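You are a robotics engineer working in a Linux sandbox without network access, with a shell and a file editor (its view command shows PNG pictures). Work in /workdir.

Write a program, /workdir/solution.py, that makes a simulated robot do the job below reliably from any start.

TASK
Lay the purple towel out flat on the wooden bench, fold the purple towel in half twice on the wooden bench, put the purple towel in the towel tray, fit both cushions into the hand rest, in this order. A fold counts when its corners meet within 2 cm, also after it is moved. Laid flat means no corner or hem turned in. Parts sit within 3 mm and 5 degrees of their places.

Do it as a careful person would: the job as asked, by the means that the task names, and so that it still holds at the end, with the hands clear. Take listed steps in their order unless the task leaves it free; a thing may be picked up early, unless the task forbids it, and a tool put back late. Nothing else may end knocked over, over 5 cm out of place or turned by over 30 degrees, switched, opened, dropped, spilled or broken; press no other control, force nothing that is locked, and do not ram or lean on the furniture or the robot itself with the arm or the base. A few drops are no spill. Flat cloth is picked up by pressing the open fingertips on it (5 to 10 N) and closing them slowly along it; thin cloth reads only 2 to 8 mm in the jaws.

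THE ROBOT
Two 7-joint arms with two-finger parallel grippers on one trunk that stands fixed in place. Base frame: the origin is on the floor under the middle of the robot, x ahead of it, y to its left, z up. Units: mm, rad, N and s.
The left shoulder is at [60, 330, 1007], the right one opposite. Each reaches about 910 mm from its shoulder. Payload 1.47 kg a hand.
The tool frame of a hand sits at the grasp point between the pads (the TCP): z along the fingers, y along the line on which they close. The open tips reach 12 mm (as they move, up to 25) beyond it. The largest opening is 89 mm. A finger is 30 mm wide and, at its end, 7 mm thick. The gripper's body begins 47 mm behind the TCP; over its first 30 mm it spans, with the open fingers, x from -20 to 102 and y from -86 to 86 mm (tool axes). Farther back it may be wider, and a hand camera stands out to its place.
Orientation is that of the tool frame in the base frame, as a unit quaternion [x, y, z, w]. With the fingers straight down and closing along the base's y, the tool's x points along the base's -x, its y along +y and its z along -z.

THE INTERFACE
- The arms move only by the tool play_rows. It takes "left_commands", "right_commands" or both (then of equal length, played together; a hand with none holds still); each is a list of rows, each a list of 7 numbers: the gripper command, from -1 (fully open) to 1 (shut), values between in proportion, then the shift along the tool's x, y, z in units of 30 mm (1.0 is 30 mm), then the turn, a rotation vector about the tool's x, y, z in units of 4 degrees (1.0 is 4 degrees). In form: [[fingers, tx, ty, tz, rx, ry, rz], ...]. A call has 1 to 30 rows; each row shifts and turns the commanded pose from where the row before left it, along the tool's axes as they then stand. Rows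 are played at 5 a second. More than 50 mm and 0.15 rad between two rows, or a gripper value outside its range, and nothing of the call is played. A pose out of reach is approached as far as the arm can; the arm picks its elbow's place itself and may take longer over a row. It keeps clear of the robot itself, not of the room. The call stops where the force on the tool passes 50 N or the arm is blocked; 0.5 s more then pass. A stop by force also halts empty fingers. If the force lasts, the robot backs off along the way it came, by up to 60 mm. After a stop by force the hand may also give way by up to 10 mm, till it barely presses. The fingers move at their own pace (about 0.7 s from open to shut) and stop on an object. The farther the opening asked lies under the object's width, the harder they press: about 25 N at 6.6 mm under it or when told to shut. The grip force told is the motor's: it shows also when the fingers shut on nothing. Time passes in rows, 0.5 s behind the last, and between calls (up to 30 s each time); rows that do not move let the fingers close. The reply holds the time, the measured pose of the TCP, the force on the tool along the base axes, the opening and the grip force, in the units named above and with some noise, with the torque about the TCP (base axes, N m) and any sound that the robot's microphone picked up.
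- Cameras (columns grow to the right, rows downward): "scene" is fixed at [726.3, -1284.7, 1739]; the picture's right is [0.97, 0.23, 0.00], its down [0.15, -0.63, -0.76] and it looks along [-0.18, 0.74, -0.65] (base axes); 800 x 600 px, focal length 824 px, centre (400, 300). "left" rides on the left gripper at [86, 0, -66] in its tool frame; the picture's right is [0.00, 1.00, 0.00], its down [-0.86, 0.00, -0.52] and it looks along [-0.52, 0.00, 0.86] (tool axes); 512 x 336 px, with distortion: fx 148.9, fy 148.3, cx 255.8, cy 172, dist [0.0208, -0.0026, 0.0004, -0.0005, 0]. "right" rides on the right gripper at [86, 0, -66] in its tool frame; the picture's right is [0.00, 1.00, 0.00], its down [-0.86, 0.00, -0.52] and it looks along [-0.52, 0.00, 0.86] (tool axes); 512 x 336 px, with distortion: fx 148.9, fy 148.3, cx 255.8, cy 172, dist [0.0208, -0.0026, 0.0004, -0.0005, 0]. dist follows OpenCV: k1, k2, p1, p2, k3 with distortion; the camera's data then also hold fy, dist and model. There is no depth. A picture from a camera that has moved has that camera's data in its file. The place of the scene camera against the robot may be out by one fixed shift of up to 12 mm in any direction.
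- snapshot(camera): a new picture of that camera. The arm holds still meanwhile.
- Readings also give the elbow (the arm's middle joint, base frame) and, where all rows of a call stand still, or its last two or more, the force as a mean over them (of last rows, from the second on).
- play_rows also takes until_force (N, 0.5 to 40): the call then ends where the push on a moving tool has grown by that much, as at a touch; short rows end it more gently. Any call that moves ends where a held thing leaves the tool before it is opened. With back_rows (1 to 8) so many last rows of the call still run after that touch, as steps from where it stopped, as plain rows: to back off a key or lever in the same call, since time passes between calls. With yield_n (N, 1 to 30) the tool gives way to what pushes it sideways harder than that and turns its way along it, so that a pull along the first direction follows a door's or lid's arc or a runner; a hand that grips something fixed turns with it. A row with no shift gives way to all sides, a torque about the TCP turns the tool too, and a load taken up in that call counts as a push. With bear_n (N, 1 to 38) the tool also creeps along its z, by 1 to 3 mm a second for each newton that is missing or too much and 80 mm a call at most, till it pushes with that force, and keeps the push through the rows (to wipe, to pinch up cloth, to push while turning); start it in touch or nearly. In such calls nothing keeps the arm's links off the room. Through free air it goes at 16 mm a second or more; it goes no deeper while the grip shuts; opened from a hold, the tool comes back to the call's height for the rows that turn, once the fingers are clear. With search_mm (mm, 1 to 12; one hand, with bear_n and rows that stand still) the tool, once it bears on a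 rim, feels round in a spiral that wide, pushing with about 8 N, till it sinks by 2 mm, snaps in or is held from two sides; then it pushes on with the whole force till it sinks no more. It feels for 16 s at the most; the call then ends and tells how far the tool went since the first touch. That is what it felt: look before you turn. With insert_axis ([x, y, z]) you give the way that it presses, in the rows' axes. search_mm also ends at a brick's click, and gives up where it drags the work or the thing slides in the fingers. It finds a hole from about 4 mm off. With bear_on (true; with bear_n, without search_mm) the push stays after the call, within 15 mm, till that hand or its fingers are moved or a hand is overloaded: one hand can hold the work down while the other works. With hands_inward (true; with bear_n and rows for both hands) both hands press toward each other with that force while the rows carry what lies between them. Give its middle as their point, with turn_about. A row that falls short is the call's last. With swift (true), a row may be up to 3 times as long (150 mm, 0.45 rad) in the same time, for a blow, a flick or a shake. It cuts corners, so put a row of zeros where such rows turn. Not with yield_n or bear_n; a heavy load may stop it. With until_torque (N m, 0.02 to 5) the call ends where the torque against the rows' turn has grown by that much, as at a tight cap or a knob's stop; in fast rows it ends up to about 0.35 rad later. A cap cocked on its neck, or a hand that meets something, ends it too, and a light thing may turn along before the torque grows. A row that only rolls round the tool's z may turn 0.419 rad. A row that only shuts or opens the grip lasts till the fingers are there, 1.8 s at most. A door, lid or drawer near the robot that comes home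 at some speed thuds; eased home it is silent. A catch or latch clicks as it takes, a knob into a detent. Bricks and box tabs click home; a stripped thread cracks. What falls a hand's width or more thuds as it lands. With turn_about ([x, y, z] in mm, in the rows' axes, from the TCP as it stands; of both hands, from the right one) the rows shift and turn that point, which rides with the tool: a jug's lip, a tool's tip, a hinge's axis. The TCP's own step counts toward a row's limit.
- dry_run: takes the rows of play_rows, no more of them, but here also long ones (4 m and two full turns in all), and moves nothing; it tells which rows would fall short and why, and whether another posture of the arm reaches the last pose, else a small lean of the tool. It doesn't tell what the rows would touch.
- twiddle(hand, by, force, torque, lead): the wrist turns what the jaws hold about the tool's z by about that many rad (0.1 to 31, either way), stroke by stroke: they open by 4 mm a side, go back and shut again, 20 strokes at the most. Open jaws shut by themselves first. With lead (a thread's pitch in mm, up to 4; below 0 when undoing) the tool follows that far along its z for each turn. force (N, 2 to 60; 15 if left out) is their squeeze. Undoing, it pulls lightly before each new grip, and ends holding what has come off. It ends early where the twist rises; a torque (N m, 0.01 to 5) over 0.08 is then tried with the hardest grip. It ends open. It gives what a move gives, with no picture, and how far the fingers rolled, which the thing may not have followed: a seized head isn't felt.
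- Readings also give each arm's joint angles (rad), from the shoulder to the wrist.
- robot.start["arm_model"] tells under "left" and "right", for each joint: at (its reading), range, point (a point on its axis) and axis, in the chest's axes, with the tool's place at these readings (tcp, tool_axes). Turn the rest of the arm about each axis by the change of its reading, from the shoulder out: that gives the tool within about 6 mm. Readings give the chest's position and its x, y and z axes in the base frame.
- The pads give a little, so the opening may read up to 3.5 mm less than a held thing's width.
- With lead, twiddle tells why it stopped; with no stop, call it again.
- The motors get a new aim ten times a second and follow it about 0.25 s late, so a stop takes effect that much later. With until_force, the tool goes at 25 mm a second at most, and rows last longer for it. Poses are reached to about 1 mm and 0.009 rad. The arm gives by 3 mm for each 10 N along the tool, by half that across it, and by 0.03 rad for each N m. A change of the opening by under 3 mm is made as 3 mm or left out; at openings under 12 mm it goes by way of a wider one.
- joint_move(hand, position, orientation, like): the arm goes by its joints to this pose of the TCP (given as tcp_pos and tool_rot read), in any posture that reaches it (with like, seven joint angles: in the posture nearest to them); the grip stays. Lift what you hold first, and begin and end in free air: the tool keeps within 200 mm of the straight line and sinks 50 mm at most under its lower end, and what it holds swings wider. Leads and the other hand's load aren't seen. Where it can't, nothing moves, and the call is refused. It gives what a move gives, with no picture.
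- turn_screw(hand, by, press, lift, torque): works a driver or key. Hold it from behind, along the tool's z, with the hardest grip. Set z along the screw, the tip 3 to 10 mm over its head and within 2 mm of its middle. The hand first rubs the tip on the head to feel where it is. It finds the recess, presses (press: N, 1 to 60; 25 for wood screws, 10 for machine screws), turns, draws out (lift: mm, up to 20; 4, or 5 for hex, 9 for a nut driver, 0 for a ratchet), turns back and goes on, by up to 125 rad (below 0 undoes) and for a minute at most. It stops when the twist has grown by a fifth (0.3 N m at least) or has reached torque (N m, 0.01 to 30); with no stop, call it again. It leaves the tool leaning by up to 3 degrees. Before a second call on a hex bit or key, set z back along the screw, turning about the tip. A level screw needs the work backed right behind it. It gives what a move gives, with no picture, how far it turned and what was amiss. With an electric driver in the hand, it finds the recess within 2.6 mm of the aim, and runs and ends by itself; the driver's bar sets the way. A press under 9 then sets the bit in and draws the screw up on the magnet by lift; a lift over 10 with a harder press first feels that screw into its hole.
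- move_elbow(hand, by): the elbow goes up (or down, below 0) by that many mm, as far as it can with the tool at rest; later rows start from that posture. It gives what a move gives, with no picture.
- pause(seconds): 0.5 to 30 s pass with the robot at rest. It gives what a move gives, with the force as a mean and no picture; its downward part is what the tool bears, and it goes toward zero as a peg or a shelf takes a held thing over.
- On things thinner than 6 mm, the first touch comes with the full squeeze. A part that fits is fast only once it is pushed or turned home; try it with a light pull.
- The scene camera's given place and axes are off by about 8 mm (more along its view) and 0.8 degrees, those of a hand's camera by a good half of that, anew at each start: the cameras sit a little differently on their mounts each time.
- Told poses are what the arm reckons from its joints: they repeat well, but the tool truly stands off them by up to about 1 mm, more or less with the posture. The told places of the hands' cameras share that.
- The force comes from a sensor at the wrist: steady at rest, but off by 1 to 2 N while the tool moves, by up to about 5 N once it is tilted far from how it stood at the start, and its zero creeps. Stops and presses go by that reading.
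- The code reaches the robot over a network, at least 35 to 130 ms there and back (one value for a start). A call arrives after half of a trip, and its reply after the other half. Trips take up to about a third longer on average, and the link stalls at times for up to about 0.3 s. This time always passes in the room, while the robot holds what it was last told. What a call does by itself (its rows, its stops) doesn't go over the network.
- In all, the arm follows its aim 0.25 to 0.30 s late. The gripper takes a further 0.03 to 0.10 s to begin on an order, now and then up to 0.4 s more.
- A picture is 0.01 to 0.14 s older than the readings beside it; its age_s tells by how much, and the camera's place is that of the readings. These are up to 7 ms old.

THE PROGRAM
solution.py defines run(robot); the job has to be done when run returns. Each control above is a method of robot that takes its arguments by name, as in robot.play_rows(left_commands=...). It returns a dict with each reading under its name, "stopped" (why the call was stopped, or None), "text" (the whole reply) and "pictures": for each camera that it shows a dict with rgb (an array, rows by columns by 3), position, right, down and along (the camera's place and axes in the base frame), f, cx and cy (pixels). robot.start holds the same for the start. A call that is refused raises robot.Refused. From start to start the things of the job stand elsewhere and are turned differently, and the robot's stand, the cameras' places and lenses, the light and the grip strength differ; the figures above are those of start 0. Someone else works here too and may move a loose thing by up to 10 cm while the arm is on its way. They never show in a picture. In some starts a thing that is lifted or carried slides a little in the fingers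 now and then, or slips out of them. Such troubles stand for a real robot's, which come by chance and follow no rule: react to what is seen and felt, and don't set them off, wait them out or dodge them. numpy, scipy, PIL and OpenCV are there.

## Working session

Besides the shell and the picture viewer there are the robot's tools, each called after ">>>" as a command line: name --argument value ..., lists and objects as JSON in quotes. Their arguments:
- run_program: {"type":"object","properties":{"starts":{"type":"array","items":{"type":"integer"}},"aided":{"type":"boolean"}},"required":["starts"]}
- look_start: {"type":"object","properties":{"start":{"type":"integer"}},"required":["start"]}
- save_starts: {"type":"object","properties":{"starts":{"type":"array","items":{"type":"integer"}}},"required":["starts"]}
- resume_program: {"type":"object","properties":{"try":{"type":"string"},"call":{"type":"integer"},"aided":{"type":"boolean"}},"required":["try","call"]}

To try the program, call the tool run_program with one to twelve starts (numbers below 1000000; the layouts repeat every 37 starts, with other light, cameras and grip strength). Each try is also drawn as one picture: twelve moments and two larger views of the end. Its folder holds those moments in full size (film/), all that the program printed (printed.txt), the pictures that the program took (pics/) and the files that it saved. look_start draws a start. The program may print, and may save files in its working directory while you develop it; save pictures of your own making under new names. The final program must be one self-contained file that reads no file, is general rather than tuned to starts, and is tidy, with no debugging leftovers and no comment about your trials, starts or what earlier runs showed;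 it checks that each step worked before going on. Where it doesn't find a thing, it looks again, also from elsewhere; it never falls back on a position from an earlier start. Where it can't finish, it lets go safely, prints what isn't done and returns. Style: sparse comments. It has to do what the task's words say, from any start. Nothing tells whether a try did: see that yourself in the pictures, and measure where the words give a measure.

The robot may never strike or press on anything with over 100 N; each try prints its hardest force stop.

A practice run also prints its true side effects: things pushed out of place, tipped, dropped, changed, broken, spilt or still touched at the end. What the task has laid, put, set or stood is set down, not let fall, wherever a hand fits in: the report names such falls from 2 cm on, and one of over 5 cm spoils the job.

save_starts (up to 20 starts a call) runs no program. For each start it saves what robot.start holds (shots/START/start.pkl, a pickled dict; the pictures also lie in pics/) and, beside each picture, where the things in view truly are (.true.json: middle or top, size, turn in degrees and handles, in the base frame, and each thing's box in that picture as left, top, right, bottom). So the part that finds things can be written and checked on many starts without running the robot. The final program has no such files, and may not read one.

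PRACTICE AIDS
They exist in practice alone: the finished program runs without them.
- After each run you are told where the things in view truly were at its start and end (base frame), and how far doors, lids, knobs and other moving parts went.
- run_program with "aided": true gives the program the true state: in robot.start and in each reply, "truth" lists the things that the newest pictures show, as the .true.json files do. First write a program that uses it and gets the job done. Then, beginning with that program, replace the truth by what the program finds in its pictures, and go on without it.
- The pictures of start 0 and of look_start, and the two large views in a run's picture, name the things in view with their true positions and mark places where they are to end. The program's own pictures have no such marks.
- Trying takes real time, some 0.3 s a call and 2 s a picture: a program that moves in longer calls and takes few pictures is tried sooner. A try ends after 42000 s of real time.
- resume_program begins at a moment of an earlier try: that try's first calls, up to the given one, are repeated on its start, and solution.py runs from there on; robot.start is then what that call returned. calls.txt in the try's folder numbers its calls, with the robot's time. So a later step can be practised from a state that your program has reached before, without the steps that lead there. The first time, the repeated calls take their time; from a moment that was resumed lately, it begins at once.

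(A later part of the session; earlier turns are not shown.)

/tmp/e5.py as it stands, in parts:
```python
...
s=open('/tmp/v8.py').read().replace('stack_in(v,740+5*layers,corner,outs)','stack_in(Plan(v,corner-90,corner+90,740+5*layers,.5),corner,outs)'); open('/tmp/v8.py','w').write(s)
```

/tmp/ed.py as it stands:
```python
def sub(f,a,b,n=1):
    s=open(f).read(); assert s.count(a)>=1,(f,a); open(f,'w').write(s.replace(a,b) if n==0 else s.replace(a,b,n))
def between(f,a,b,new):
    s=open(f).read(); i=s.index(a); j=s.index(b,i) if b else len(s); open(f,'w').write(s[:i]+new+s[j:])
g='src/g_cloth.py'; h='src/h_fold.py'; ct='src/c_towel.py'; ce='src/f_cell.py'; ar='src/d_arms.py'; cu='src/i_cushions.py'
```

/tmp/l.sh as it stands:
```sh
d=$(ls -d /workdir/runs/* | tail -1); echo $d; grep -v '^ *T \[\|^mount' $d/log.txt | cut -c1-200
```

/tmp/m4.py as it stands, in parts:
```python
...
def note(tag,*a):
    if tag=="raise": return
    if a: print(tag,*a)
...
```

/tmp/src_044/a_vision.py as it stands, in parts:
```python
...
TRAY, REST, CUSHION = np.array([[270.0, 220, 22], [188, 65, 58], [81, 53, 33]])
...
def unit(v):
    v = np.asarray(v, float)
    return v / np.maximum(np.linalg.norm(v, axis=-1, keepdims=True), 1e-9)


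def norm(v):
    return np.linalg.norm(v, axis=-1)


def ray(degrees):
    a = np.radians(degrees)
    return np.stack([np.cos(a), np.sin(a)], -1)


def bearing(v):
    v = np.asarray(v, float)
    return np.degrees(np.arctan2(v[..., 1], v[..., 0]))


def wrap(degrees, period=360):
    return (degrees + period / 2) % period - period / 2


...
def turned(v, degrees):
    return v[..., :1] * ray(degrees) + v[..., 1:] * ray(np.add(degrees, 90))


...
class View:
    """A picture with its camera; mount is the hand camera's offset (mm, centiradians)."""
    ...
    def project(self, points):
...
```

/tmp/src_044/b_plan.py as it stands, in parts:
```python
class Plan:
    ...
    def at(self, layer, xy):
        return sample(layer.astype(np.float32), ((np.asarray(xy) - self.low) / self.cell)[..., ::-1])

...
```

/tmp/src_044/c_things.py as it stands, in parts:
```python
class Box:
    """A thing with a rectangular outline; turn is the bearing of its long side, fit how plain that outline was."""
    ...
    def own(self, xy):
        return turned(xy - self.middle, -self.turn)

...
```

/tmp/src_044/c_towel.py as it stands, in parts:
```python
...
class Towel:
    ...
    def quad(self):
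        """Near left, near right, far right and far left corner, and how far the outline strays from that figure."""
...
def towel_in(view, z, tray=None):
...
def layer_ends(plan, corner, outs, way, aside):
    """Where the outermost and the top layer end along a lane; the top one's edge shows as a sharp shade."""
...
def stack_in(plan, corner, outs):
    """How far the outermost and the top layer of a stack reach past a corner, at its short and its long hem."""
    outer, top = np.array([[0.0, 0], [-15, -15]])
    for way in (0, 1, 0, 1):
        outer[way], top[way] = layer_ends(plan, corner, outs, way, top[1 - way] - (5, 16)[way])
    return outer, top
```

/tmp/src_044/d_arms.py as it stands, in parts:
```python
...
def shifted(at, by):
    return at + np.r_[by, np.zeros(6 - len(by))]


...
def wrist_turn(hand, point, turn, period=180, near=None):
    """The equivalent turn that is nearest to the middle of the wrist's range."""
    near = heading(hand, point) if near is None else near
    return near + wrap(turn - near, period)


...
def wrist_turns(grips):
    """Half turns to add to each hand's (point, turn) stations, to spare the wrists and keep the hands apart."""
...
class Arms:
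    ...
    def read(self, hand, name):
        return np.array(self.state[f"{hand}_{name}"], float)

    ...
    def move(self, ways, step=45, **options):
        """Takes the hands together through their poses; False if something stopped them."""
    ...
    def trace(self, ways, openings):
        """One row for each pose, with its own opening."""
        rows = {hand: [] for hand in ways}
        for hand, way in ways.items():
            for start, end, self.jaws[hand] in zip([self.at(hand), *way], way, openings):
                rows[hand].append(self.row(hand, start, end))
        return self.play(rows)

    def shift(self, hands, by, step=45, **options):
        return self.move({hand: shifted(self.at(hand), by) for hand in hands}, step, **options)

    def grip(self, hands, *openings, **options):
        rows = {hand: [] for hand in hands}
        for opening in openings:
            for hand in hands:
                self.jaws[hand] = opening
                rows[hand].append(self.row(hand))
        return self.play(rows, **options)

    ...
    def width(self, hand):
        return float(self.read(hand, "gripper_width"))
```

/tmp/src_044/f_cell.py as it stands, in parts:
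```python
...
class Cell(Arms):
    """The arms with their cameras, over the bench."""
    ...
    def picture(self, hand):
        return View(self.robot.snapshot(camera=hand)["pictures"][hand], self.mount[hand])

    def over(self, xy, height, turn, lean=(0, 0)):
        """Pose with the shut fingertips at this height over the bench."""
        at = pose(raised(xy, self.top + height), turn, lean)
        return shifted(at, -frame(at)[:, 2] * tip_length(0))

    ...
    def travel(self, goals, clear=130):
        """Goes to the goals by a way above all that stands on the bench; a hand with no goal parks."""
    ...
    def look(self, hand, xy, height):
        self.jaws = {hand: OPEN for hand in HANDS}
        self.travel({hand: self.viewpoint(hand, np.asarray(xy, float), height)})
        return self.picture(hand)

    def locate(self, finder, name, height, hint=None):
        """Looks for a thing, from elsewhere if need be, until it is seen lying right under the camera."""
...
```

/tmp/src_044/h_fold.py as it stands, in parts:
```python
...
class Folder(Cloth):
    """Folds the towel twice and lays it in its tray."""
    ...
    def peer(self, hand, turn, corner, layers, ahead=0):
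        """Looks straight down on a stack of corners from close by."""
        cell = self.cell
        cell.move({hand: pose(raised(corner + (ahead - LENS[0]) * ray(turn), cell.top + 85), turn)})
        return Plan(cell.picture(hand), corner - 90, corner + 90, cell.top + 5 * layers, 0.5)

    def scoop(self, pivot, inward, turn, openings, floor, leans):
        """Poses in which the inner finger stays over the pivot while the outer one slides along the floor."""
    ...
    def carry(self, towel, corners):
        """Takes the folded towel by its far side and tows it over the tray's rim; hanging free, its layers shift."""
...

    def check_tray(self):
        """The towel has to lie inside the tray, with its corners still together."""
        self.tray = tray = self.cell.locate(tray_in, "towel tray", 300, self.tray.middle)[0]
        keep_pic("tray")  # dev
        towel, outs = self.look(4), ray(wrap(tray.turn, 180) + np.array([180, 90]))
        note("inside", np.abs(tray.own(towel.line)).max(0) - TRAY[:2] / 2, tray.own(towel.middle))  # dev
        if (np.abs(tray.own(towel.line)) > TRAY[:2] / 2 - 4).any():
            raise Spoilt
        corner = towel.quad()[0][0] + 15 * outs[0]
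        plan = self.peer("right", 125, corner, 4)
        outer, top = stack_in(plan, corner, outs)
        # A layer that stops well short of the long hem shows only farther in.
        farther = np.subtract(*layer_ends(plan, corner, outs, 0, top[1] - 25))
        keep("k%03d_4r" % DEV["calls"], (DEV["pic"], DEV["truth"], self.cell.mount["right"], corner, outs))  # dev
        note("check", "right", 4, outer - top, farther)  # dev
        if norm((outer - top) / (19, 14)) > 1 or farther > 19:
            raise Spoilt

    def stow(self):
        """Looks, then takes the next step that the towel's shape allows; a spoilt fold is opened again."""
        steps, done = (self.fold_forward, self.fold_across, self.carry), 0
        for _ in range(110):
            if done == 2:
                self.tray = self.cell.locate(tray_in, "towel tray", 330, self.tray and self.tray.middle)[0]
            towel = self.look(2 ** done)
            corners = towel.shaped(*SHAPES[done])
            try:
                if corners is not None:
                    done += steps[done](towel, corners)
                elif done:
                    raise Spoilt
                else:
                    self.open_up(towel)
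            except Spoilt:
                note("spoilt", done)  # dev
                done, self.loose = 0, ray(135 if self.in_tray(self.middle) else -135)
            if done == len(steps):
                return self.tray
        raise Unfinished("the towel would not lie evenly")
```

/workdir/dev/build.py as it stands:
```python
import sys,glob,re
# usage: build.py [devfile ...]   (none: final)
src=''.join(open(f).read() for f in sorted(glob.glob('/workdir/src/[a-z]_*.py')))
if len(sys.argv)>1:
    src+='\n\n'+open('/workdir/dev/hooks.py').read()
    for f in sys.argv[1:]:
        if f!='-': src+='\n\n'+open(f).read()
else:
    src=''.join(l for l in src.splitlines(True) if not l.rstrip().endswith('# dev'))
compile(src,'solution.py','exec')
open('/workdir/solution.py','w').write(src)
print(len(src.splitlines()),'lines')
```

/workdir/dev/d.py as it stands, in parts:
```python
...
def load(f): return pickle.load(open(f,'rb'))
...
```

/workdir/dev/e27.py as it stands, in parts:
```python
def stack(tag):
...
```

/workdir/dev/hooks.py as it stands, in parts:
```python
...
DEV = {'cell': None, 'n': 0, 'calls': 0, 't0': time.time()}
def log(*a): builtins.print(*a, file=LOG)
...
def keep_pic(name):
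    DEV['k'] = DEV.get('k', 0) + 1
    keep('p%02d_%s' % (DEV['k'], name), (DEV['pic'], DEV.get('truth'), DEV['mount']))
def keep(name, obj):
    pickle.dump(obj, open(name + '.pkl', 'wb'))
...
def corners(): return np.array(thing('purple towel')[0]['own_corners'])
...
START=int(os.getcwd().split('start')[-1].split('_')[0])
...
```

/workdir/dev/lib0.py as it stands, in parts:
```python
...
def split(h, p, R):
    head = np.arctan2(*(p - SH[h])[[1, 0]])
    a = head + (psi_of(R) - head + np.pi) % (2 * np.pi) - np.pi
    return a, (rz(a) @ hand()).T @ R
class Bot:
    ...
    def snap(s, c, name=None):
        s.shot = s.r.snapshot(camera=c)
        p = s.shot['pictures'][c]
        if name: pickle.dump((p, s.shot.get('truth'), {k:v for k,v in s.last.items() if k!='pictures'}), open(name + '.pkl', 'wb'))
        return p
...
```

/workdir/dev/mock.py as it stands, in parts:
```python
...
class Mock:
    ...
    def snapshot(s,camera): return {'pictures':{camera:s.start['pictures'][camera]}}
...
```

View /workdir/view/a.png

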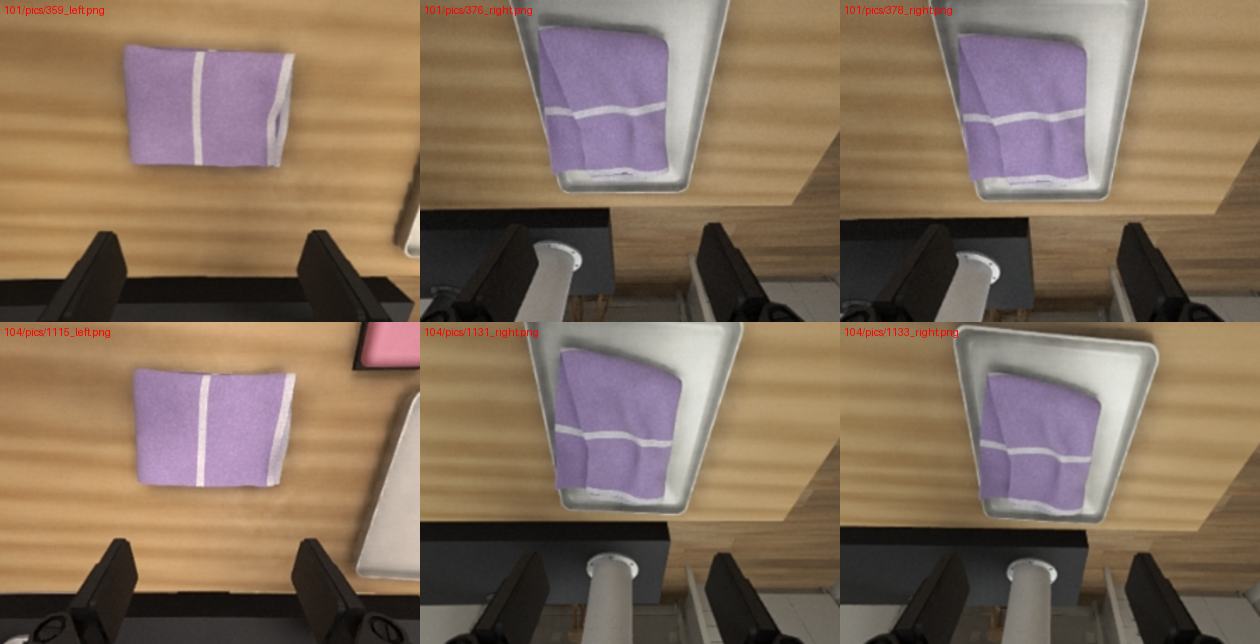

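```bash
cd /workdir && python3 - <<'E'
exec(open('/tmp/ed.py').read())
between(h,'    def check_tray(self):','    def stow(self):','''    def smooth(self, corner, way):
        """Strokes the top layer out toward its corner with one fingertip, while the other one holds the towel."""
        cell, openings, pivot = self.cell, np.linspace(14, 86, 8), corner - 86 * way
        turn = wrist_turn("right", pivot, bearing(way) + 90, near=45)
        stations = self.scoop(pivot, -way, turn, openings, cell.top + 23, -np.degrees(np.arcsin(3 / (openings + 7))))
        cell.jaws["right"] = openings[0]
        if cell.move({"right": [shifted(stations[0], [0, 0, 40]), stations[0]]}, 12):
            cell.trace({"right": stations}, openings)
        note("smoothed")  # dev
        cell.shift(["right"], [0, 0, 35], 15)

    def check_tray(self):
        """The towel has to lie inside the tray with its corners together; a top layer that crept back is smoothed."""
        for strokes in range(3):
            self.tray = tray = self.cell.locate(tray_in, "towel tray", 300, self.tray.middle)[0]
            keep_pic("tray")  # dev
            towel, outs = self.look(4), ray(wrap(tray.turn, 180) + np.array([180, 90]))
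            note("inside", np.abs(tray.own(towel.line)).max(0) - TRAY[:2] / 2, tray.own(towel.middle))  # dev
            if (np.abs(tray.own(towel.line)) > TRAY[:2] / 2 - 4).any():
                break
            corner = towel.quad()[0][0] + 15 * outs[0]
            plan = self.peer("right", 125, corner, 4)
            outer, top = stack_in(plan, corner, outs)
            # A layer that stops well short of the long hem shows only farther in, and a small step hardly at all.
            farther = np.subtract(*layer_ends(plan, corner, outs, 0, top[1] - 25))
            stagger = np.maximum(outer - top, (max(farther, 8), 0))
            keep("k%03d_4r" % DEV["calls"], (DEV["pic"], DEV["truth"], self.cell.mount["right"], corner, outs))  # dev
            note("check", "right", 4, outer - top, farther)  # dev
            excess = norm(stagger / (17.5, 14))
            if excess <= 1:
                return
            if excess > 1.8 or strokes == 2:
                break
            self.smooth(corner + (top - (16, 20)) @ outs, unit(stagger ** 2 @ outs))
        raise Spoilt

''')
E
cat > dev/x.py <<'E'
def trial(cell):
    C, outs = stack('start')
    f = Folder(cell); f.tray = Box((400, -450), 2, TRAY[:2], 22); f.middle = f.tray.middle
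    _s = f.smooth
    def smooth(*a): log('smooth', *a); _s(*a); stack('smoothed')
    f.smooth = smooth
    f.check_tray()
E
python3 dev/build.py dev/e27.py dev/x.py; grep -n -A8 '^9[0-9] ' runs/044_start109/calls.txt | sed -n 1,22p | tr '\n' ' '; grep -n 'def carry' -A14 /tmp/src_041/h_fold.py | cut -c1-170
```

```text
1687 lines
90:90 179.7 s snapshot 91:91 182.3 s play_rows 92:92 182.4 s snapshot 93:93 185.0 s play_rows 94:94 185.1 s snapshot 95:95 189.5 s play_rows 96:96 191.6 s joint_move 97:97 192.7 s play_rows 98:98 194.5 s play_rows 99:99 200.0 s play_rows 100-100 201.8 s play_rows 101-101 206.5 s play_rows 102-102 209.8 s play_rows 103-103 212.5 s play_rows 104-104 214.9 s play_rows 105-105 217.8 s play_rows 106-106 219.2 s play_rows 107-107 220.8 s play_rows 113:    def carry(self, towel, corners):
114-        """Takes the folded towel by its far side and tows it over the tray's rim; its layers would shift if it hung free."""
115-        cell, tray, middle, depth = self.cell, self.tray, corners.mean(0), P.get("depth", 66)
116-        end = corners[2:].mean(0)
117-        inward, back = unit(middle - end), ray(wrap(tray.turn, 180) + 90)
118-        pivot, swing = end + inward * depth + unit(corners[2] - corners[3]) * P.get("aside", 30), wrap(bearing(back) - bearing(inward))
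119-        turn = bearing(inward) + 90
120-        turn += wrist_turns({"right": [(pivot, turn), (tray.middle, turn + swing)]})["right"]
121-        openings = np.arange(depth + 16, 19, -6.0)
122-        firm, light = np.degrees(np.arcsin(np.minimum([[13], [16]] / (openings + 7), 0.57)))
123-        stations = self.scoop(pivot, inward, turn, openings, cell.top - 1, firm)
124-        cell.jaws["right"], self.middle = openings[0], middle
125-        if cell.travel({"right": shifted(stations[0], [0, 0, 45])}) and cell.move({"right": stations[0]}, 9):
126-            note("down")  # dev
127-            cell.trace({"right": np.repeat(stations, 2, 0)}, np.repeat(openings, 2))
```

>>> resume_program --try "044_start109" --call 114 --aided true

```text
start 109: the program ran to its end; ended at 274 s after 30 calls; force stops 0; side effects: none; picture: runs/052_start109/film.png
truly, at the start (base frame, mm): purple towel middle [380.0, 243.0, 762.0], its own corners [[303.0, 310.0, 743.0], [369.0, 189.0, 743.0], [483.0, 181.0, 743.0], [354.0, 322.0, 757.0]], 26% lying open; wooden bench top [630.0, -95.0, 740.0], turned 90.0 degrees; mani tray top [400.0, -450.0, 744.0], turned -88.0 degrees; hand rest middle [739.0, -498.0, 769.0], turned -163.0 degrees; cushion middle [605.0, -364.0, 756.0], turned -84.0 degrees; cushion middle [588.0, -482.0, 756.0], turned -86.0 degrees; towel tray middle [400.0, -450.0, 751.0], turned -88.0 degrees
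truly, at the end (base frame, mm): purple towel middle [393.0, -447.0, 759.0], its own corners [[296.0, -389.0, 759.0], [300.0, -385.0, 754.0], [294.0, -370.0, 747.0], [313.0, -385.0, 767.0]], 26% lying open; wooden bench top [630.0, -95.0, 740.0], turned 90.0 degrees; mani tray top [400.0, -450.0, 744.0], turned -88.0 degrees; hand rest middle [739.0, -498.0, 769.0], turned -163.0 degrees; cushion middle [605.0, -364.0, 756.0], turned -84.0 degrees; cushion middle [588.0, -482.0, 756.0], turned -86.0 degrees; towel tray middle [400.0, -450.0, 751.0], turned -88.0 degrees
```

```bash
cd /workdir; sh /tmp/l.sh
```

```text
/workdir/runs/052_start109
R start D 26.8 rel4 [[24, 13], [17, -1], [20, -5]] z [3, 10, 15, 22] L4 [77.8 65.8] tray [400.0, -450.0] -88.0
[6] look v01 area 0.21 [([302, -519], 0.01), ([473, -523], 0.28), ([498, -383], 0.13), ([306, -381], 0.0)]
* inside [-31.7 -34.5] [0.8 1.1]
* check right 4 [25.  10.5] 23.5
smooth [ 338.  -407.4] [-1.   0.1]
[10] smoothed t=246.4 wall=81 r [ 381.7 -413.2  774.9   82.6   -1.8    0.3] sw0 F[0.8 0.4 1.9] w86.6 g1
R smoothed D 24.4 rel4 [[19, 15], [13, -1], [17, -4]] z [3, 10, 15, 23] L4 [82.7 67.9] tray [400.0, -450.0] -88.0
[17] look v02 area 0.22 [([301, -520], 0.0), ([477, -522], 0.29), ([497, -383], 0.13), ([310, -375], 0.0)]
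* inside [-30.  -31.7] [-0.3  0.5]
* check right 4 [22. 12.] 21.0
smooth [ 333.6 -405.6] [-1.   0.2]
[21] smoothed t=262.8 wall=168 r [ 375.8 -416.5  775.1   76.1   -1.7    0.4] sw0 F[ 0.6 -0.3  1.4] w86.6 g1
R smoothed D 24.2 rel4 [[18, 16], [13, 0], [17, -3]] z [3, 10, 15, 23] L4 [84.7 68. ] tray [400.0, -450.0] -88.0
[28] look v03 area 0.22 [([301, -520], 0.0), ([479, -521], 0.3), ([496, -381], 0.13), ([311, -374], 0.0)]
* inside [-29.9 -30.5] [-0.7  1.3]
* check right 4 [21.5 12. ] 21.0
Traceback (most recent call last):
  File "solution.py", line 1644, in run
    trial(cell)
    ~~~~~^^^^^^
  File "solution.py", line 1687, in trial
    f.check_tray()
    ~~~~~~~~~~~~^^
  File "solution.py", line 1309, in check_tray
    raise Spoilt
<run_path>.Spoilt
```

```bash
cd /workdir && python3 - <<'E'
exec(open('/tmp/ed.py').read())
sub(h,'for strokes in range(3):','for smoothed in (False, True):')
sub(h,'''            if excess > 1.8 or strokes == 2:
                break
''','''            if smoothed or excess > 1.7:
                break
''')
E
cat > dev/e28.py <<'E'
_note = note
def note(tag, *a):
    if a: return _note(tag, *a)
    c = DEV['cell']; r = c.robot.snapshot(camera='scene'); C = corners().astype(float); at = c.at('right')
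    DEV['s'] = DEV.get('s', 0) + 1
    from PIL import Image
    uv = View(r['pictures']['scene']).project(at[:3]).astype(int)
    Image.fromarray(r['pictures']['scene']['rgb']).crop((uv[0] - 100, uv[1] - 70, uv[0] + 70, uv[1] + 70)).save('s%02d_%s.png' % (DEV['s'], tag))
    if 'order' not in DEV:
        k = int(np.argmin(C[:, 2])); DEV['order'] = [k, 3 - k, (3 - k) ^ 1, k ^ 1]; DEV['t0c'] = at[3]
    ang = -90 + at[3] - DEV['t0c']; Q = C[DEV['order'], :2] @ ray(np.array([ang, ang - 90])).T
    log('R %-8s D%3.0f u%s v%s z%s w%.1f F%s' % (tag, norm(Q[:, None] - Q).max(), np.diff(Q[:, 0]).round(), np.diff(Q[:, 1]).round(), C[DEV['order'], 2] - 740, c.width('right'), c.read('right', 'contact_force')), at)
def run(robot):
    try:
        cell = Cell(robot); cell.top = 740.0
        f = Folder(cell); f.tray = Box((400, -450), 2, TRAY[:2], 22); f.check_tray = lambda: None
        try:
            towel, cs, f.tray = pickle.load(open('/tmp/pre%d.pkl' % START, 'rb'))
        except Exception:
            towel = towel_in(cell.picture('left'), 760); cs = towel.quad()[0]
            pickle.dump((None, cs, None), open('pre.pkl', 'wb'))
        log(cs)
        trial(f, cell, cs)
    except Exception:
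        log(traceback.format_exc())
E
cat > dev/x.py <<'E'
def trial(f, cell, cs):
    _trace = cell.trace
    def trace(ways, ops):
        if ops[0] < ops[-1]: return _trace(ways, ops)
        for k in range(0, len(ops), 6):
            _trace({'right': ways['right'][k:k + 6]}, ops[k:k + 6]); note('scoop'); snap('right', 'hand')
    cell.trace = trace
    f.carry(None, cs)
E
python3 dev/build.py dev/e28.py dev/x.py
```

```text
1655 lines
```

>>> resume_program --try "044_start109" --call 94 --aided true

```text
start 109: the program ran to its end; ended at 223 s after 32 calls; force stops 0; side effects: none; picture: runs/053_start109/film.png
truly, at the start (base frame, mm): purple towel middle [380.0, 243.0, 762.0], its own corners [[303.0, 310.0, 743.0], [369.0, 189.0, 743.0], [483.0, 181.0, 743.0], [354.0, 322.0, 757.0]], 26% lying open; wooden bench top [630.0, -95.0, 740.0], turned 90.0 degrees; mani tray top [400.0, -450.0, 744.0], turned -88.0 degrees; hand rest middle [739.0, -498.0, 769.0], turned -163.0 degrees; cushion middle [605.0, -364.0, 756.0], turned -84.0 degrees; cushion middle [588.0, -482.0, 756.0], turned -86.0 degrees; towel tray middle [400.0, -450.0, 751.0], turned -88.0 degrees
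truly, at the end (base frame, mm): purple towel middle [393.0, -449.0, 759.0], its own corners [[298.0, -394.0, 759.0], [302.0, -390.0, 754.0], [294.0, -376.0, 747.0], [319.0, -386.0, 767.0]], 25% lying open; wooden bench top [630.0, -95.0, 740.0], turned 90.0 degrees; mani tray top [400.0, -450.0, 744.0], turned -88.0 degrees; hand rest middle [739.0, -498.0, 769.0], turned -163.0 degrees; cushion middle [605.0, -364.0, 756.0], turned -84.0 degrees; cushion middle [588.0, -482.0, 756.0], turned -86.0 degrees; towel tray middle [400.0, -450.0, 751.0], turned -88.0 degrees
```

```bash
cd /workdir; sh /tmp/l.sh; cat > /tmp/mo.py <<'E'
import glob
from PIL import Image,ImageDraw
d=sorted(glob.glob('/workdir/runs/*'))[-1]; fs=sorted(glob.glob(d+'/s[0-9]*.png'))[:15]
W=Image.new('RGB',(1700,840))
for i,f in enumerate(fs):
    im=Image.open(f).convert('RGB')
    if 'hand' in f: im=im.crop((126,60,386,274))
    im=im.resize((340,280),Image.BICUBIC); ImageDraw.Draw(im).text((3,3),f.split('/')[-1],fill='red'); W.paste(im,(340*(i%5),280*(i//5)))
W.save('/workdir/view/a.png')
E
python3 /tmp/mo.py
```

```text
/workdir/runs/053_start109
[[ 419.1   42.5]
 [ 418.6 -158.9]
 [ 561.6 -154. ]
 [ 562.4   38.2]]
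* raise right 8 0.44
R down     D 13 u[ -7.   9. -12.] v[ 3. -6.  4.] z[ 3.  9. 17. 28.] w88.9 F[-1.  -0.1  2.9] [535.  -88.2 759.6  90.4  -7.9  -0. ]
R scoop    D 12 u[ -7.   9. -12.] v[ 2. -5.  3.] z[ 3.  9. 17. 28.] w76.8 F[-0.1  0.   4.5] [531.4 -88.  763.2  89.8  -8.8  -0.1]
R scoop    D 12 u[ -7.   9. -12.] v[ 2. -5.  3.] z[ 3.  9. 17. 28.] w58.1 F[1.6 0.1 4.8] [523.8 -88.  767.7  90.  -11.3   0.2]
R scoop    D 13 u[ -7.   9. -13.] v[ 2. -5.  3.] z[ 3.  9. 17. 29.] w40.6 F[ 1.8 -0.2  4.4] [515.6 -87.8 770.1  90.2 -15.9  -0. ]
R scoop    D 11 u[ -7.   9. -11.] v[ 2. -5.  3.] z[ 3.  9. 16. 28.] w22.6 F[2.  0.6 6.1] [511.  -88.3 770.   90.4 -26.6  -0.2]
R shut     D 12 u[ -7.   9. -12.] v[ 3. -6.  3.] z[ 3.  9. 16. 29.] w14.8 F[-0.4 -0.1  7.6] [509.6 -88.2 769.2  90.2 -26.8  -0.2]
R turned   D 21 u[ -5.   7. -16.] v[ 4. -7. 13.] z[ 3.  9. 15. 25.] w13.7 F[-0.6  0.3 -0.5] [ 534.3 -121.   785.6   -8.     1.5   12. ]
R gate     D 21 u[ -7.   7. -15.] v[-4. -5. 15.] z[ 3.  9. 12. 18.] w13.7 F[-0.3 -0.3 -0.9] [ 364.4 -261.8  818.2   -8.4   -1.9  -11.5]
R over     D 26 u[-10.   7. -19.] v[-8. -2. 18.] z[ 7. 12. 18. 21.] w13.7 F[-0.6  0.2 -0.6] [ 369.9 -407.6  819.4   -7.5   -1.4  -12.1]
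R in       D 28 u[ -9.   4. -22.] v[-13.  -4.   9.] z[ 7. 14. 19. 27.] w12.9 F[-0.1  0.8  1.5] [ 367.4 -480.5  777.1   -8.     4.5   33.1]
R opened   D 28 u[-10.   3. -21.] v[-13.  -5.  10.] z[ 7. 14. 19. 28.] w75.7 F[-0.6  0.7  1.1] [ 365.1 -498.6  770.6   -7.8    1.7   11.2]
R released D 27 u[-10.   3. -20.] v[-13.  -5.  11.] z[ 7. 14. 19. 27.] w75.7 F[-0.5  0.  -0.4] [ 365.2 -498.9  840.8   -7.8    1.8   10.9]
```

View /workdir/view/a.png

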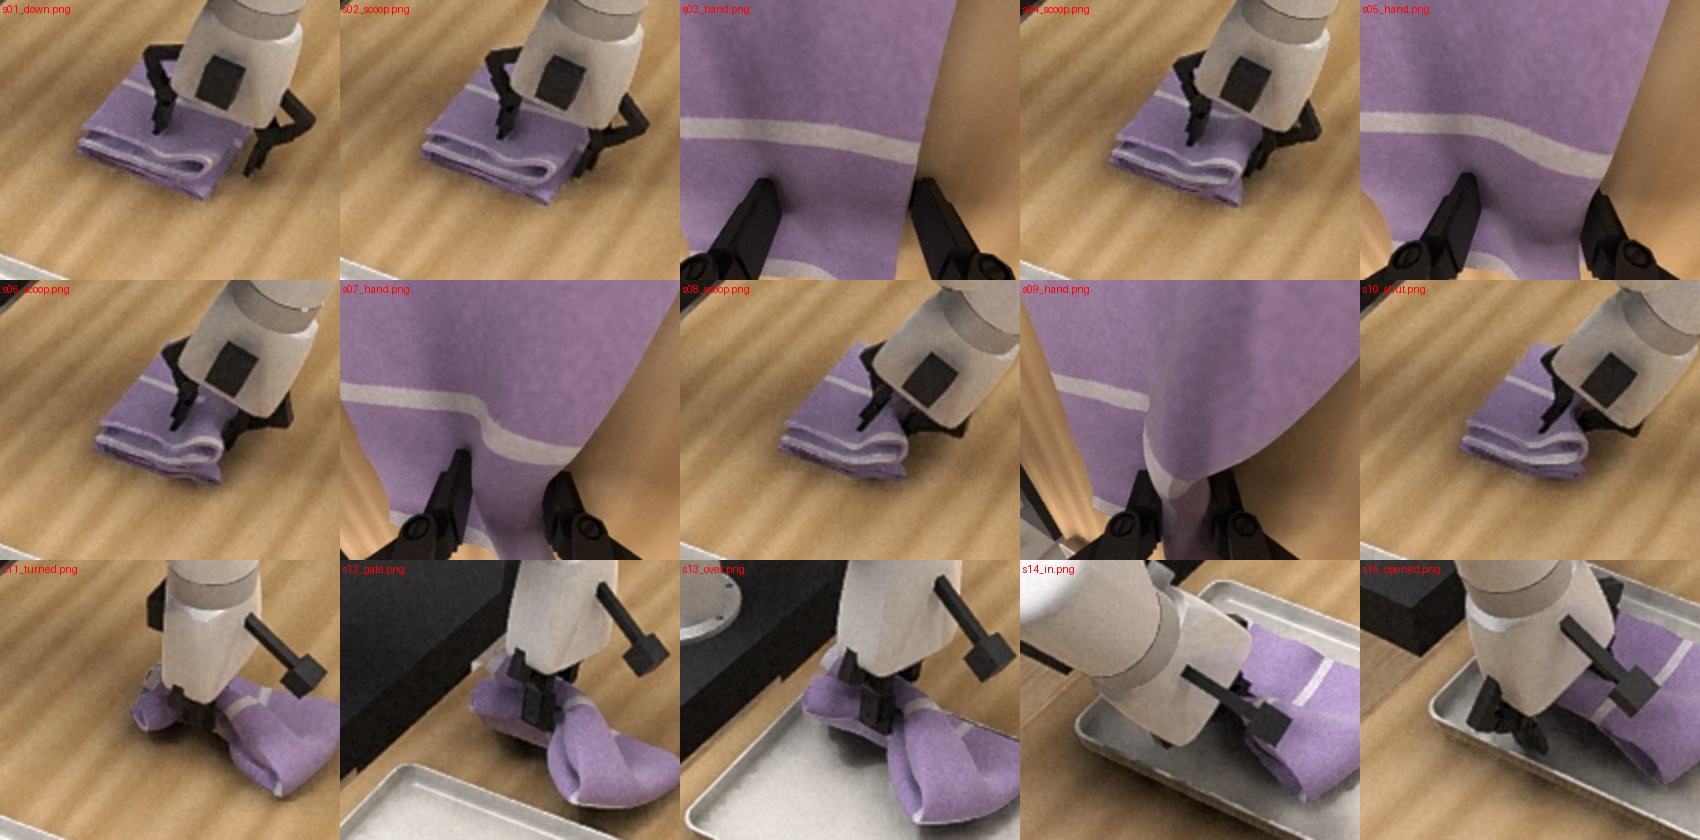

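```bash
cd /workdir; ls runs | tail -2; ls runs/053_start109/film; python3 - <<'E'
import glob
from PIL import Image,ImageDraw
d='/workdir/runs/053_start109'; fs=[glob.glob(d+'/s%02d_*.png'%k)[0] for k in (2,4,6,10,11,12)]
W=Image.new('RGB',(1500,800))
for i,f in enumerate(fs):
    im=Image.open(f).convert('RGB').crop((35,40,135,120)).resize((500,400),Image.LANCZOS); ImageDraw.Draw(im).text((3,3),f.split('/')[-1],fill='red'); W.paste(im,(500*(i%3),400*(i//3)))
W.save('/workdir/view/a.png')
E
```

```text
052_start109
053_start109
00_0s.png
01_19s.png
02_45s.png
03_70s.png
04_97s.png
05_122s.png
06_146s.png
07_190s.png
08_199s.png
09_206s.png
10_219s.png
11_223s.png
```

View /workdir/view/a.png

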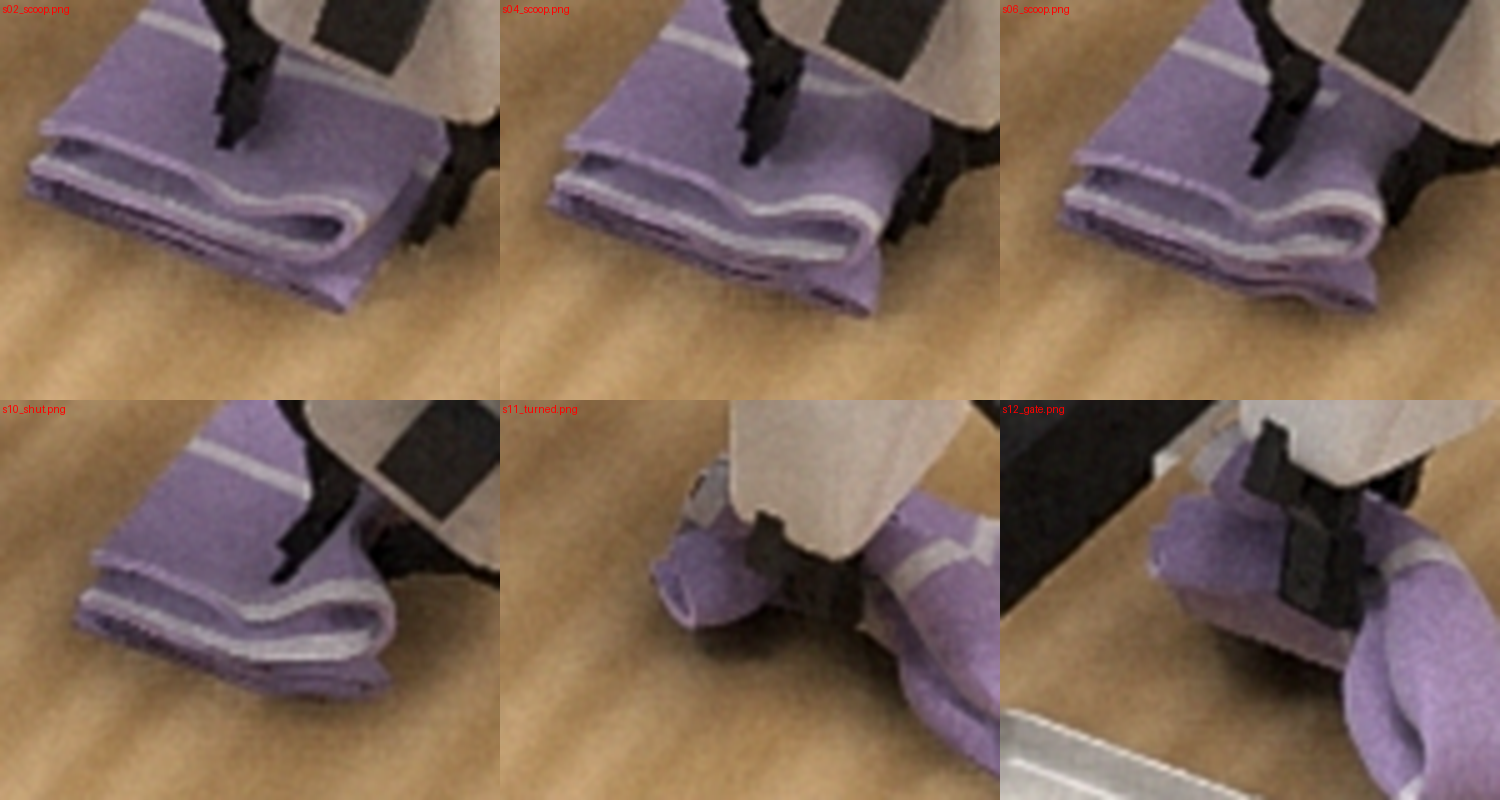

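```bash
cd /workdir && cat > dev/e29.py <<'E'
def carry(self, corners, aside=30, depth=72, bump=0, worm=0, press=13, high=55, tow=25):
    cell, tray, middle = self.cell, self.tray, corners.mean(0)
    end = corners[2:].mean(0)
    inward, back = unit(middle - end), ray(wrap(tray.turn, 180) + 90)
    pivot, swing = end + inward * depth + unit(corners[2] - corners[3]) * aside, wrap(bearing(back) - bearing(inward))
    turn = bearing(inward) + 90
    turn += wrist_turns({"right": [(pivot, turn), (tray.middle, turn + swing)]})["right"]
    openings = np.arange(88, 19, -6.0)
    light = np.degrees(np.arcsin(np.minimum(16 / (openings + 7), 0.57)))
    lift = np.interp(openings, [depth - 42, depth - 22, depth - 4], [0, bump, 0])
    firm = np.degrees(np.arcsin(np.minimum((press - lift) / (openings + 7), 0.57)))
    stations = self.scoop(pivot, inward, turn, openings, cell.top - 1, firm); stations[:, 2] += lift
    if worm:
        ops = np.arange(worm + 12, 15, -5.0); near = pivot - inward * (depth - worm)
        st = self.scoop(near, inward, turn, ops, cell.top - 1, np.degrees(np.arcsin(np.minimum(15 / (ops + 7), 0.57))))
        cell.jaws['right'] = ops[0]
        cell.travel({"right": shifted(st[0], [0, 0, 45])}); cell.move({"right": st[0]}, 9)
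        cell.trace({"right": np.repeat(st, 2, 0)}, np.repeat(ops, 2)); note('worm')
        toe = near - inward * ops[-1] * 0.85; far = (pivot - toe) @ inward
        ops = np.linspace(ops[-1] + 6, far, 6); leans = np.degrees(np.arcsin(np.minimum(np.array([22, 27, 30, 30, 27, press]) / (ops + 7), 0.57)))
        st = np.array([self.scoop(toe + inward * o * np.cos(np.radians(l)), inward, turn, [o], cell.top - 1, [l])[0] for o, l in zip(ops, leans)])
        cell.trace({"right": st}, ops); note('reached')
        keep_ = openings < far; stations, ops = stations[keep_], openings[keep_]
    else:
        cell.jaws["right"], ops = openings[0], openings
        cell.travel({"right": shifted(stations[0], [0, 0, 45])}); cell.move({"right": stations[0]}, 9); note("down")
    cell.trace({"right": np.repeat(stations, 2, 0)}, np.repeat(ops, 2))
    cell.grip(["right"], 0)
    note("shut")
    def towed(place, height, part=1.0):
        lean = 25 - np.degrees(np.arcsin((height - 8) / (150 - depth)))
        return cell.over(place, height, turn + swing * part, lean * turned(inward, swing * part))
    goal, swing = tray.middle + turned(pivot - middle, swing) - 8 * back, swing - 10
    cell.move({"right": [towed(pivot - 20 * inward + 25 * (turned(back, swing * part) - back), tow, part) for part in (0, 0.33, 0.67, 1)]}, 15)
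    note("turned")
    cell.move({"right": towed(goal + 193 * back, high)}, 20)
    note("gate")
    cell.move({"right": towed(goal + 45 * back, high)}, 15)
    note("over")
    stations = self.scoop(goal, turned(inward, swing), turn + swing, openings, cell.top + 6, light)[:1:-1]
    cell.move({"right": stations[0]}, 10)
    cell.trace({"right": stations}, openings[:1:-1])
    cell.shift(["right"], [0, 0, 70], 20)
    note("released")
E
cat > /tmp/b.sh <<'E'
cd /workdir; echo "def trial(f, cell, cs): log('$1'); carry(f, cs, $1)" > dev/x.py; python3 dev/build.py dev/e28.py dev/e29.py dev/x.py >/dev/null
E
cat > /tmp/l.sh <<'E'
d=$(ls -d /workdir/runs/* | tail -1); echo $d $(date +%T); grep -v '^ *T \[\|^mount\|^ *\[\|^\* raise' $d/log.txt | cut -c1-100
E
sh /tmp/b.sh 'bump=9'
```

```text
(no output)
```

>>> resume_program --try "044_start109" --call 94 --aided true

```text
start 109: the program ran to its end; ended at 220 s after 19 calls; force stops 0; side effects: none; picture: runs/054_start109/film.png
truly, at the start (base frame, mm): purple towel middle [380.0, 243.0, 762.0], its own corners [[303.0, 310.0, 743.0], [369.0, 189.0, 743.0], [483.0, 181.0, 743.0], [354.0, 322.0, 757.0]], 26% lying open; wooden bench top [630.0, -95.0, 740.0], turned 90.0 degrees; mani tray top [400.0, -450.0, 744.0], turned -88.0 degrees; hand rest middle [739.0, -498.0, 769.0], turned -163.0 degrees; cushion middle [605.0, -364.0, 756.0], turned -84.0 degrees; cushion middle [588.0, -482.0, 756.0], turned -86.0 degrees; towel tray middle [400.0, -450.0, 751.0], turned -88.0 degrees
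truly, at the end (base frame, mm): purple towel middle [396.0, -446.0, 758.0], its own corners [[302.0, -386.0, 760.0], [307.0, -381.0, 754.0], [299.0, -377.0, 747.0], [319.0, -386.0, 768.0]], 26% lying open; wooden bench top [630.0, -95.0, 740.0], turned 90.0 degrees; mani tray top [400.0, -450.0, 744.0], turned -88.0 degrees; hand rest middle [739.0, -498.0, 769.0], turned -163.0 degrees; cushion middle [605.0, -364.0, 756.0], turned -84.0 degrees; cushion middle [588.0, -482.0, 756.0], turned -86.0 degrees; towel tray middle [400.0, -450.0, 751.0], turned -88.0 degrees
```

```bash
sh /tmp/l.sh; sh /tmp/b.sh 'worm=28'
```

```text
/workdir/runs/054_start109 18:15:01
bump=9
R down     D 13 u[ -7.   9. -12.] v[ 3. -6.  4.] z[ 3.  9. 17. 28.] w88.9 F[-0.6 -0.4  2.3] [535.6 -
R shut     D 14 u[ -7.   9. -14.] v[ 3. -6.  1.] z[ 3.  9. 16. 28.] w16.4 F[ 2.1 -0.3  6.4] [513.3 -
R turned   D 19 u[ -8.   6. -17.] v[ 4. -7.  8.] z[ 3.  9. 15. 25.] w13.7 F[-0.7  0.2 -0.4] [ 532.6 
R gate     D 17 u[ -7.   6. -14.] v[ 2. -5. 10.] z[ 3.  9. 13. 20.] w12.1 F[-0.2  0.1 -0.9] [ 363.6 
R over     D 20 u[ -8.   7. -16.] v[ 2. -3. 11.] z[ 7. 13. 18. 24.] w12.1 F[-0.4  0.3 -0.6] [ 369.5 
R released D 22 u[ -8.   4. -17.] v[-3. -6.  2.] z[ 7. 14. 20. 28.] w76.4 F[-0.4  0.1 -0.3] [ 364.4 
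```

>>> resume_program --try "044_start109" --call 94 --aided true

```text
start 109: the program ran to its end; ended at 198 s after 8 calls; force stops 0; side effects: mani towel is still touched; picture: runs/055_start109/film.png
truly, at the start (base frame, mm): purple towel middle [380.0, 243.0, 762.0], its own corners [[303.0, 310.0, 743.0], [369.0, 189.0, 743.0], [483.0, 181.0, 743.0], [354.0, 322.0, 757.0]], 26% lying open; wooden bench top [630.0, -95.0, 740.0], turned 90.0 degrees; mani tray top [400.0, -450.0, 744.0], turned -88.0 degrees; hand rest middle [739.0, -498.0, 769.0], turned -163.0 degrees; cushion middle [605.0, -364.0, 756.0], turned -84.0 degrees; cushion middle [588.0, -482.0, 756.0], turned -86.0 degrees; towel tray middle [400.0, -450.0, 751.0], turned -88.0 degrees
truly, at the end (base frame, mm): purple towel middle [491.0, -60.0, 752.0], its own corners [[429.0, -157.0, 757.0], [424.0, -148.0, 749.0], [426.0, -155.0, 743.0], [425.0, -145.0, 767.0]], 26% lying open; wooden bench top [630.0, -95.0, 740.0], turned 90.0 degrees; mani tray top [400.0, -450.0, 744.0], turned -88.0 degrees; hand rest middle [739.0, -498.0, 769.0], turned -163.0 degrees; cushion middle [605.0, -364.0, 756.0], turned -84.0 degrees; cushion middle [588.0, -482.0, 756.0], turned -86.0 degrees; towel tray middle [400.0, -450.0, 751.0], turned -88.0 degrees
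```

```bash
sh /tmp/l.sh; sh /tmp/b.sh 'aside=52'
```

```text
/workdir/runs/055_start109 18:17:18
worm=28
R worm     D 13 u[ -7.   9. -12.] v[ 2. -5.  4.] z[ 3.  9. 17. 27.] w21.1 F[0.6 0.2 3.8] [557.2 -89.
Traceback (most recent call last):
  File "solution.py", line 1643, in run
    trial(f, cell, cs)
    ~~~~~^^^^^^^^^^^^^
  File "solution.py", line 1694, in trial
    def trial(f, cell, cs): log('worm=28'); carry(f, cs, worm=28)
                                            ~~~~~^^^^^^^^^^^^^^^^
  File "solution.py", line 1669, in carry
    cell.trace({"right": st}, ops); note('reached')
    ~~~~~~~~~~^^^^^^^^^^^^^^^^^^^^
  File "solution.py", line 685, in trace
    return self.play(rows)
           ~~~~~~~~~^^^^^^
  File "solution.py", line 647, in play
    self.state = self.robot.play_rows(**{f"{hand}_commands": rows[hand] for hand in rows}, **options
                 ~~~~~~~~~~~~~~~~~~~~^^^^^^^^^^^^^^^^^^^^^^^^^^^^^^^^^^^^^^^^^^^^^^^^^^^^^^^^^^^^^^^
  File "solution.py", line 1569, in call
    r = f(**k); DEV['calls'] += 1
Refused: row 6 steps farther than a row can; nothing moved
```

>>> resume_program --try "044_start109" --call 94 --aided true

```text
start 109: the program ran to its end; ended at 219 s after 19 calls; force stops 0; side effects: none; picture: runs/056_start109/film.png
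truly, at the start (base frame, mm): purple towel middle [380.0, 243.0, 762.0], its own corners [[303.0, 310.0, 743.0], [369.0, 189.0, 743.0], [483.0, 181.0, 743.0], [354.0, 322.0, 757.0]], 26% lying open; wooden bench top [630.0, -95.0, 740.0], turned 90.0 degrees; mani tray top [400.0, -450.0, 744.0], turned -88.0 degrees; hand rest middle [739.0, -498.0, 769.0], turned -163.0 degrees; cushion middle [605.0, -364.0, 756.0], turned -84.0 degrees; cushion middle [588.0, -482.0, 756.0], turned -86.0 degrees; towel tray middle [400.0, -450.0, 751.0], turned -88.0 degrees
truly, at the end (base frame, mm): purple towel middle [390.0, -437.0, 759.0], its own corners [[287.0, -403.0, 758.0], [297.0, -390.0, 753.0], [292.0, -389.0, 748.0], [304.0, -396.0, 764.0]], 24% lying open; wooden bench top [630.0, -95.0, 740.0], turned 90.0 degrees; mani tray top [400.0, -450.0, 744.0], turned -88.0 degrees; hand rest middle [739.0, -498.0, 769.0], turned -163.0 degrees; cushion middle [605.0, -364.0, 756.0], turned -84.0 degrees; cushion middle [588.0, -482.0, 756.0], turned -86.0 degrees; towel tray middle [400.0, -450.0, 751.0], turned -88.0 degrees
```

```bash
sh /tmp/l.sh
```

```text
/workdir/runs/056_start109 18:24:30
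aside=52
R down     D 11 u[ -7.   9. -11.] v[ 3. -6.  3.] z[ 3.  9. 15. 30.] w88.9 F[-1.  -0.2  4.6] [ 535.5 
R shut     D 13 u[ -7.   9. -13.] v[ 3. -6.  2.] z[ 3.  9. 15. 30.] w15.2 F[-0.4  0.5  4.6] [ 510.2 
R turned   D 12 u[ -8.   7. -11.] v[ 7. -7. -4.] z[ 3. 11. 16. 28.] w13.7 F[-1.1  0.6 -0.4] [ 535.4 
R gate     D 12 u[ -6.   8. -10.] v[ 8. -6.  6.] z[ 3.  8. 10. 19.] w13.7 F[-0.1 -0.2 -0.7] [ 341.5 
R over     D 19 u[ -1.   6. -12.] v[ 3. -8. 15.] z[ 7. 12. 16. 22.] w13.7 F[-0.6  0.1 -0.4] [ 347.8 
R released D 18 u[ -5.   8. -16.] v[ -0. -14.   9.] z[ 8. 13. 18. 24.] w75.7 F[-0.6 -0.1 -0.3] [ 342
```

```bash
sh /tmp/b.sh 'bump=13'
```

```text
(no output)
```

>>> resume_program --try "044_start109" --call 94 --aided true

```text
start 109: the program ran to its end; ended at 220 s after 19 calls; force stops 0; side effects: none; picture: runs/057_start109/film.png
truly, at the start (base frame, mm): purple towel middle [380.0, 243.0, 762.0], its own corners [[303.0, 310.0, 743.0], [369.0, 189.0, 743.0], [483.0, 181.0, 743.0], [354.0, 322.0, 757.0]], 26% lying open; wooden bench top [630.0, -95.0, 740.0], turned 90.0 degrees; mani tray top [400.0, -450.0, 744.0], turned -88.0 degrees; hand rest middle [739.0, -498.0, 769.0], turned -163.0 degrees; cushion middle [605.0, -364.0, 756.0], turned -84.0 degrees; cushion middle [588.0, -482.0, 756.0], turned -86.0 degrees; towel tray middle [400.0, -450.0, 751.0], turned -88.0 degrees
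truly, at the end (base frame, mm): purple towel middle [395.0, -445.0, 759.0], its own corners [[299.0, -389.0, 760.0], [301.0, -384.0, 754.0], [294.0, -379.0, 747.0], [319.0, -387.0, 768.0]], 25% lying open; wooden bench top [630.0, -95.0, 740.0], turned 90.0 degrees; mani tray top [400.0, -451.0, 744.0], turned -88.0 degrees; hand rest middle [739.0, -498.0, 769.0], turned -163.0 degrees; cushion middle [605.0, -364.0, 756.0], turned -84.0 degrees; cushion middle [588.0, -482.0, 756.0], turned -86.0 degrees; towel tray middle [400.0, -451.0, 751.0], turned -88.0 degrees
```

```bash
sh /tmp/l.sh; cp /workdir/runs/057_start109/s02_shut.png /tmp/b13.png; sh /tmp/b.sh 'bump=9, aside=38'
```

```text
/workdir/runs/057_start109 18:34:53
bump=13
R down     D 12 u[ -7.   9. -12.] v[ 2. -5.  3.] z[ 3.  9. 17. 28.] w88.9 F[-1.  -0.7  2.9] [534.8 -
R shut     D 14 u[ -7.   9. -14.] v[ 2. -6.  1.] z[ 3.  9. 16. 28.] w14.0 F[ 1.  -0.5  8.4] [513.9 -
R turned   D 24 u[ -6.   4. -20.] v[ 5. -7. 10.] z[ 3. 10. 17. 25.] w12.5 F[-0.6  0.5 -0.4] [ 531.8 
R gate     D 20 u[ -7.   6. -18.] v[ 3. -4.  8.] z[ 3.  9. 13. 20.] w12.1 F[-0.2  0.  -0.9] [ 362.7 
R over     D 22 u[ -8.   6. -19.] v[-1. -4. 12.] z[ 7. 13. 18. 24.] w12.1 F[-0.4  0.3 -0.4] [ 369.6 
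R released D 26 u[ -8.   1. -20.] v[-4. -5.  5.] z[ 7. 14. 20. 28.] w76.0 F[-0.3  0.3 -0.3] [ 363.8 
```

>>> resume_program --try "044_start109" --call 94 --aided true

```text
start 109: the program ran to its end; ended at 220 s after 19 calls; force stops 0; side effects: none; picture: runs/058_start109/film.png
truly, at the start (base frame, mm): purple towel middle [380.0, 243.0, 762.0], its own corners [[303.0, 310.0, 743.0], [369.0, 189.0, 743.0], [483.0, 181.0, 743.0], [354.0, 322.0, 757.0]], 26% lying open; wooden bench top [630.0, -95.0, 740.0], turned 90.0 degrees; mani tray top [400.0, -450.0, 744.0], turned -88.0 degrees; hand rest middle [739.0, -498.0, 769.0], turned -163.0 degrees; cushion middle [605.0, -364.0, 756.0], turned -84.0 degrees; cushion middle [588.0, -482.0, 756.0], turned -86.0 degrees; towel tray middle [400.0, -450.0, 751.0], turned -88.0 degrees
truly, at the end (base frame, mm): purple towel middle [392.0, -444.0, 759.0], its own corners [[291.0, -398.0, 758.0], [295.0, -392.0, 754.0], [288.0, -396.0, 747.0], [314.0, -388.0, 767.0]], 24% lying open; wooden bench top [630.0, -95.0, 740.0], turned 90.0 degrees; mani tray top [400.0, -450.0, 744.0], turned -88.0 degrees; hand rest middle [739.0, -498.0, 769.0], turned -163.0 degrees; cushion middle [605.0, -364.0, 756.0], turned -84.0 degrees; cushion middle [588.0, -482.0, 756.0], turned -86.0 degrees; towel tray middle [400.0, -450.0, 751.0], turned -88.0 degrees
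```

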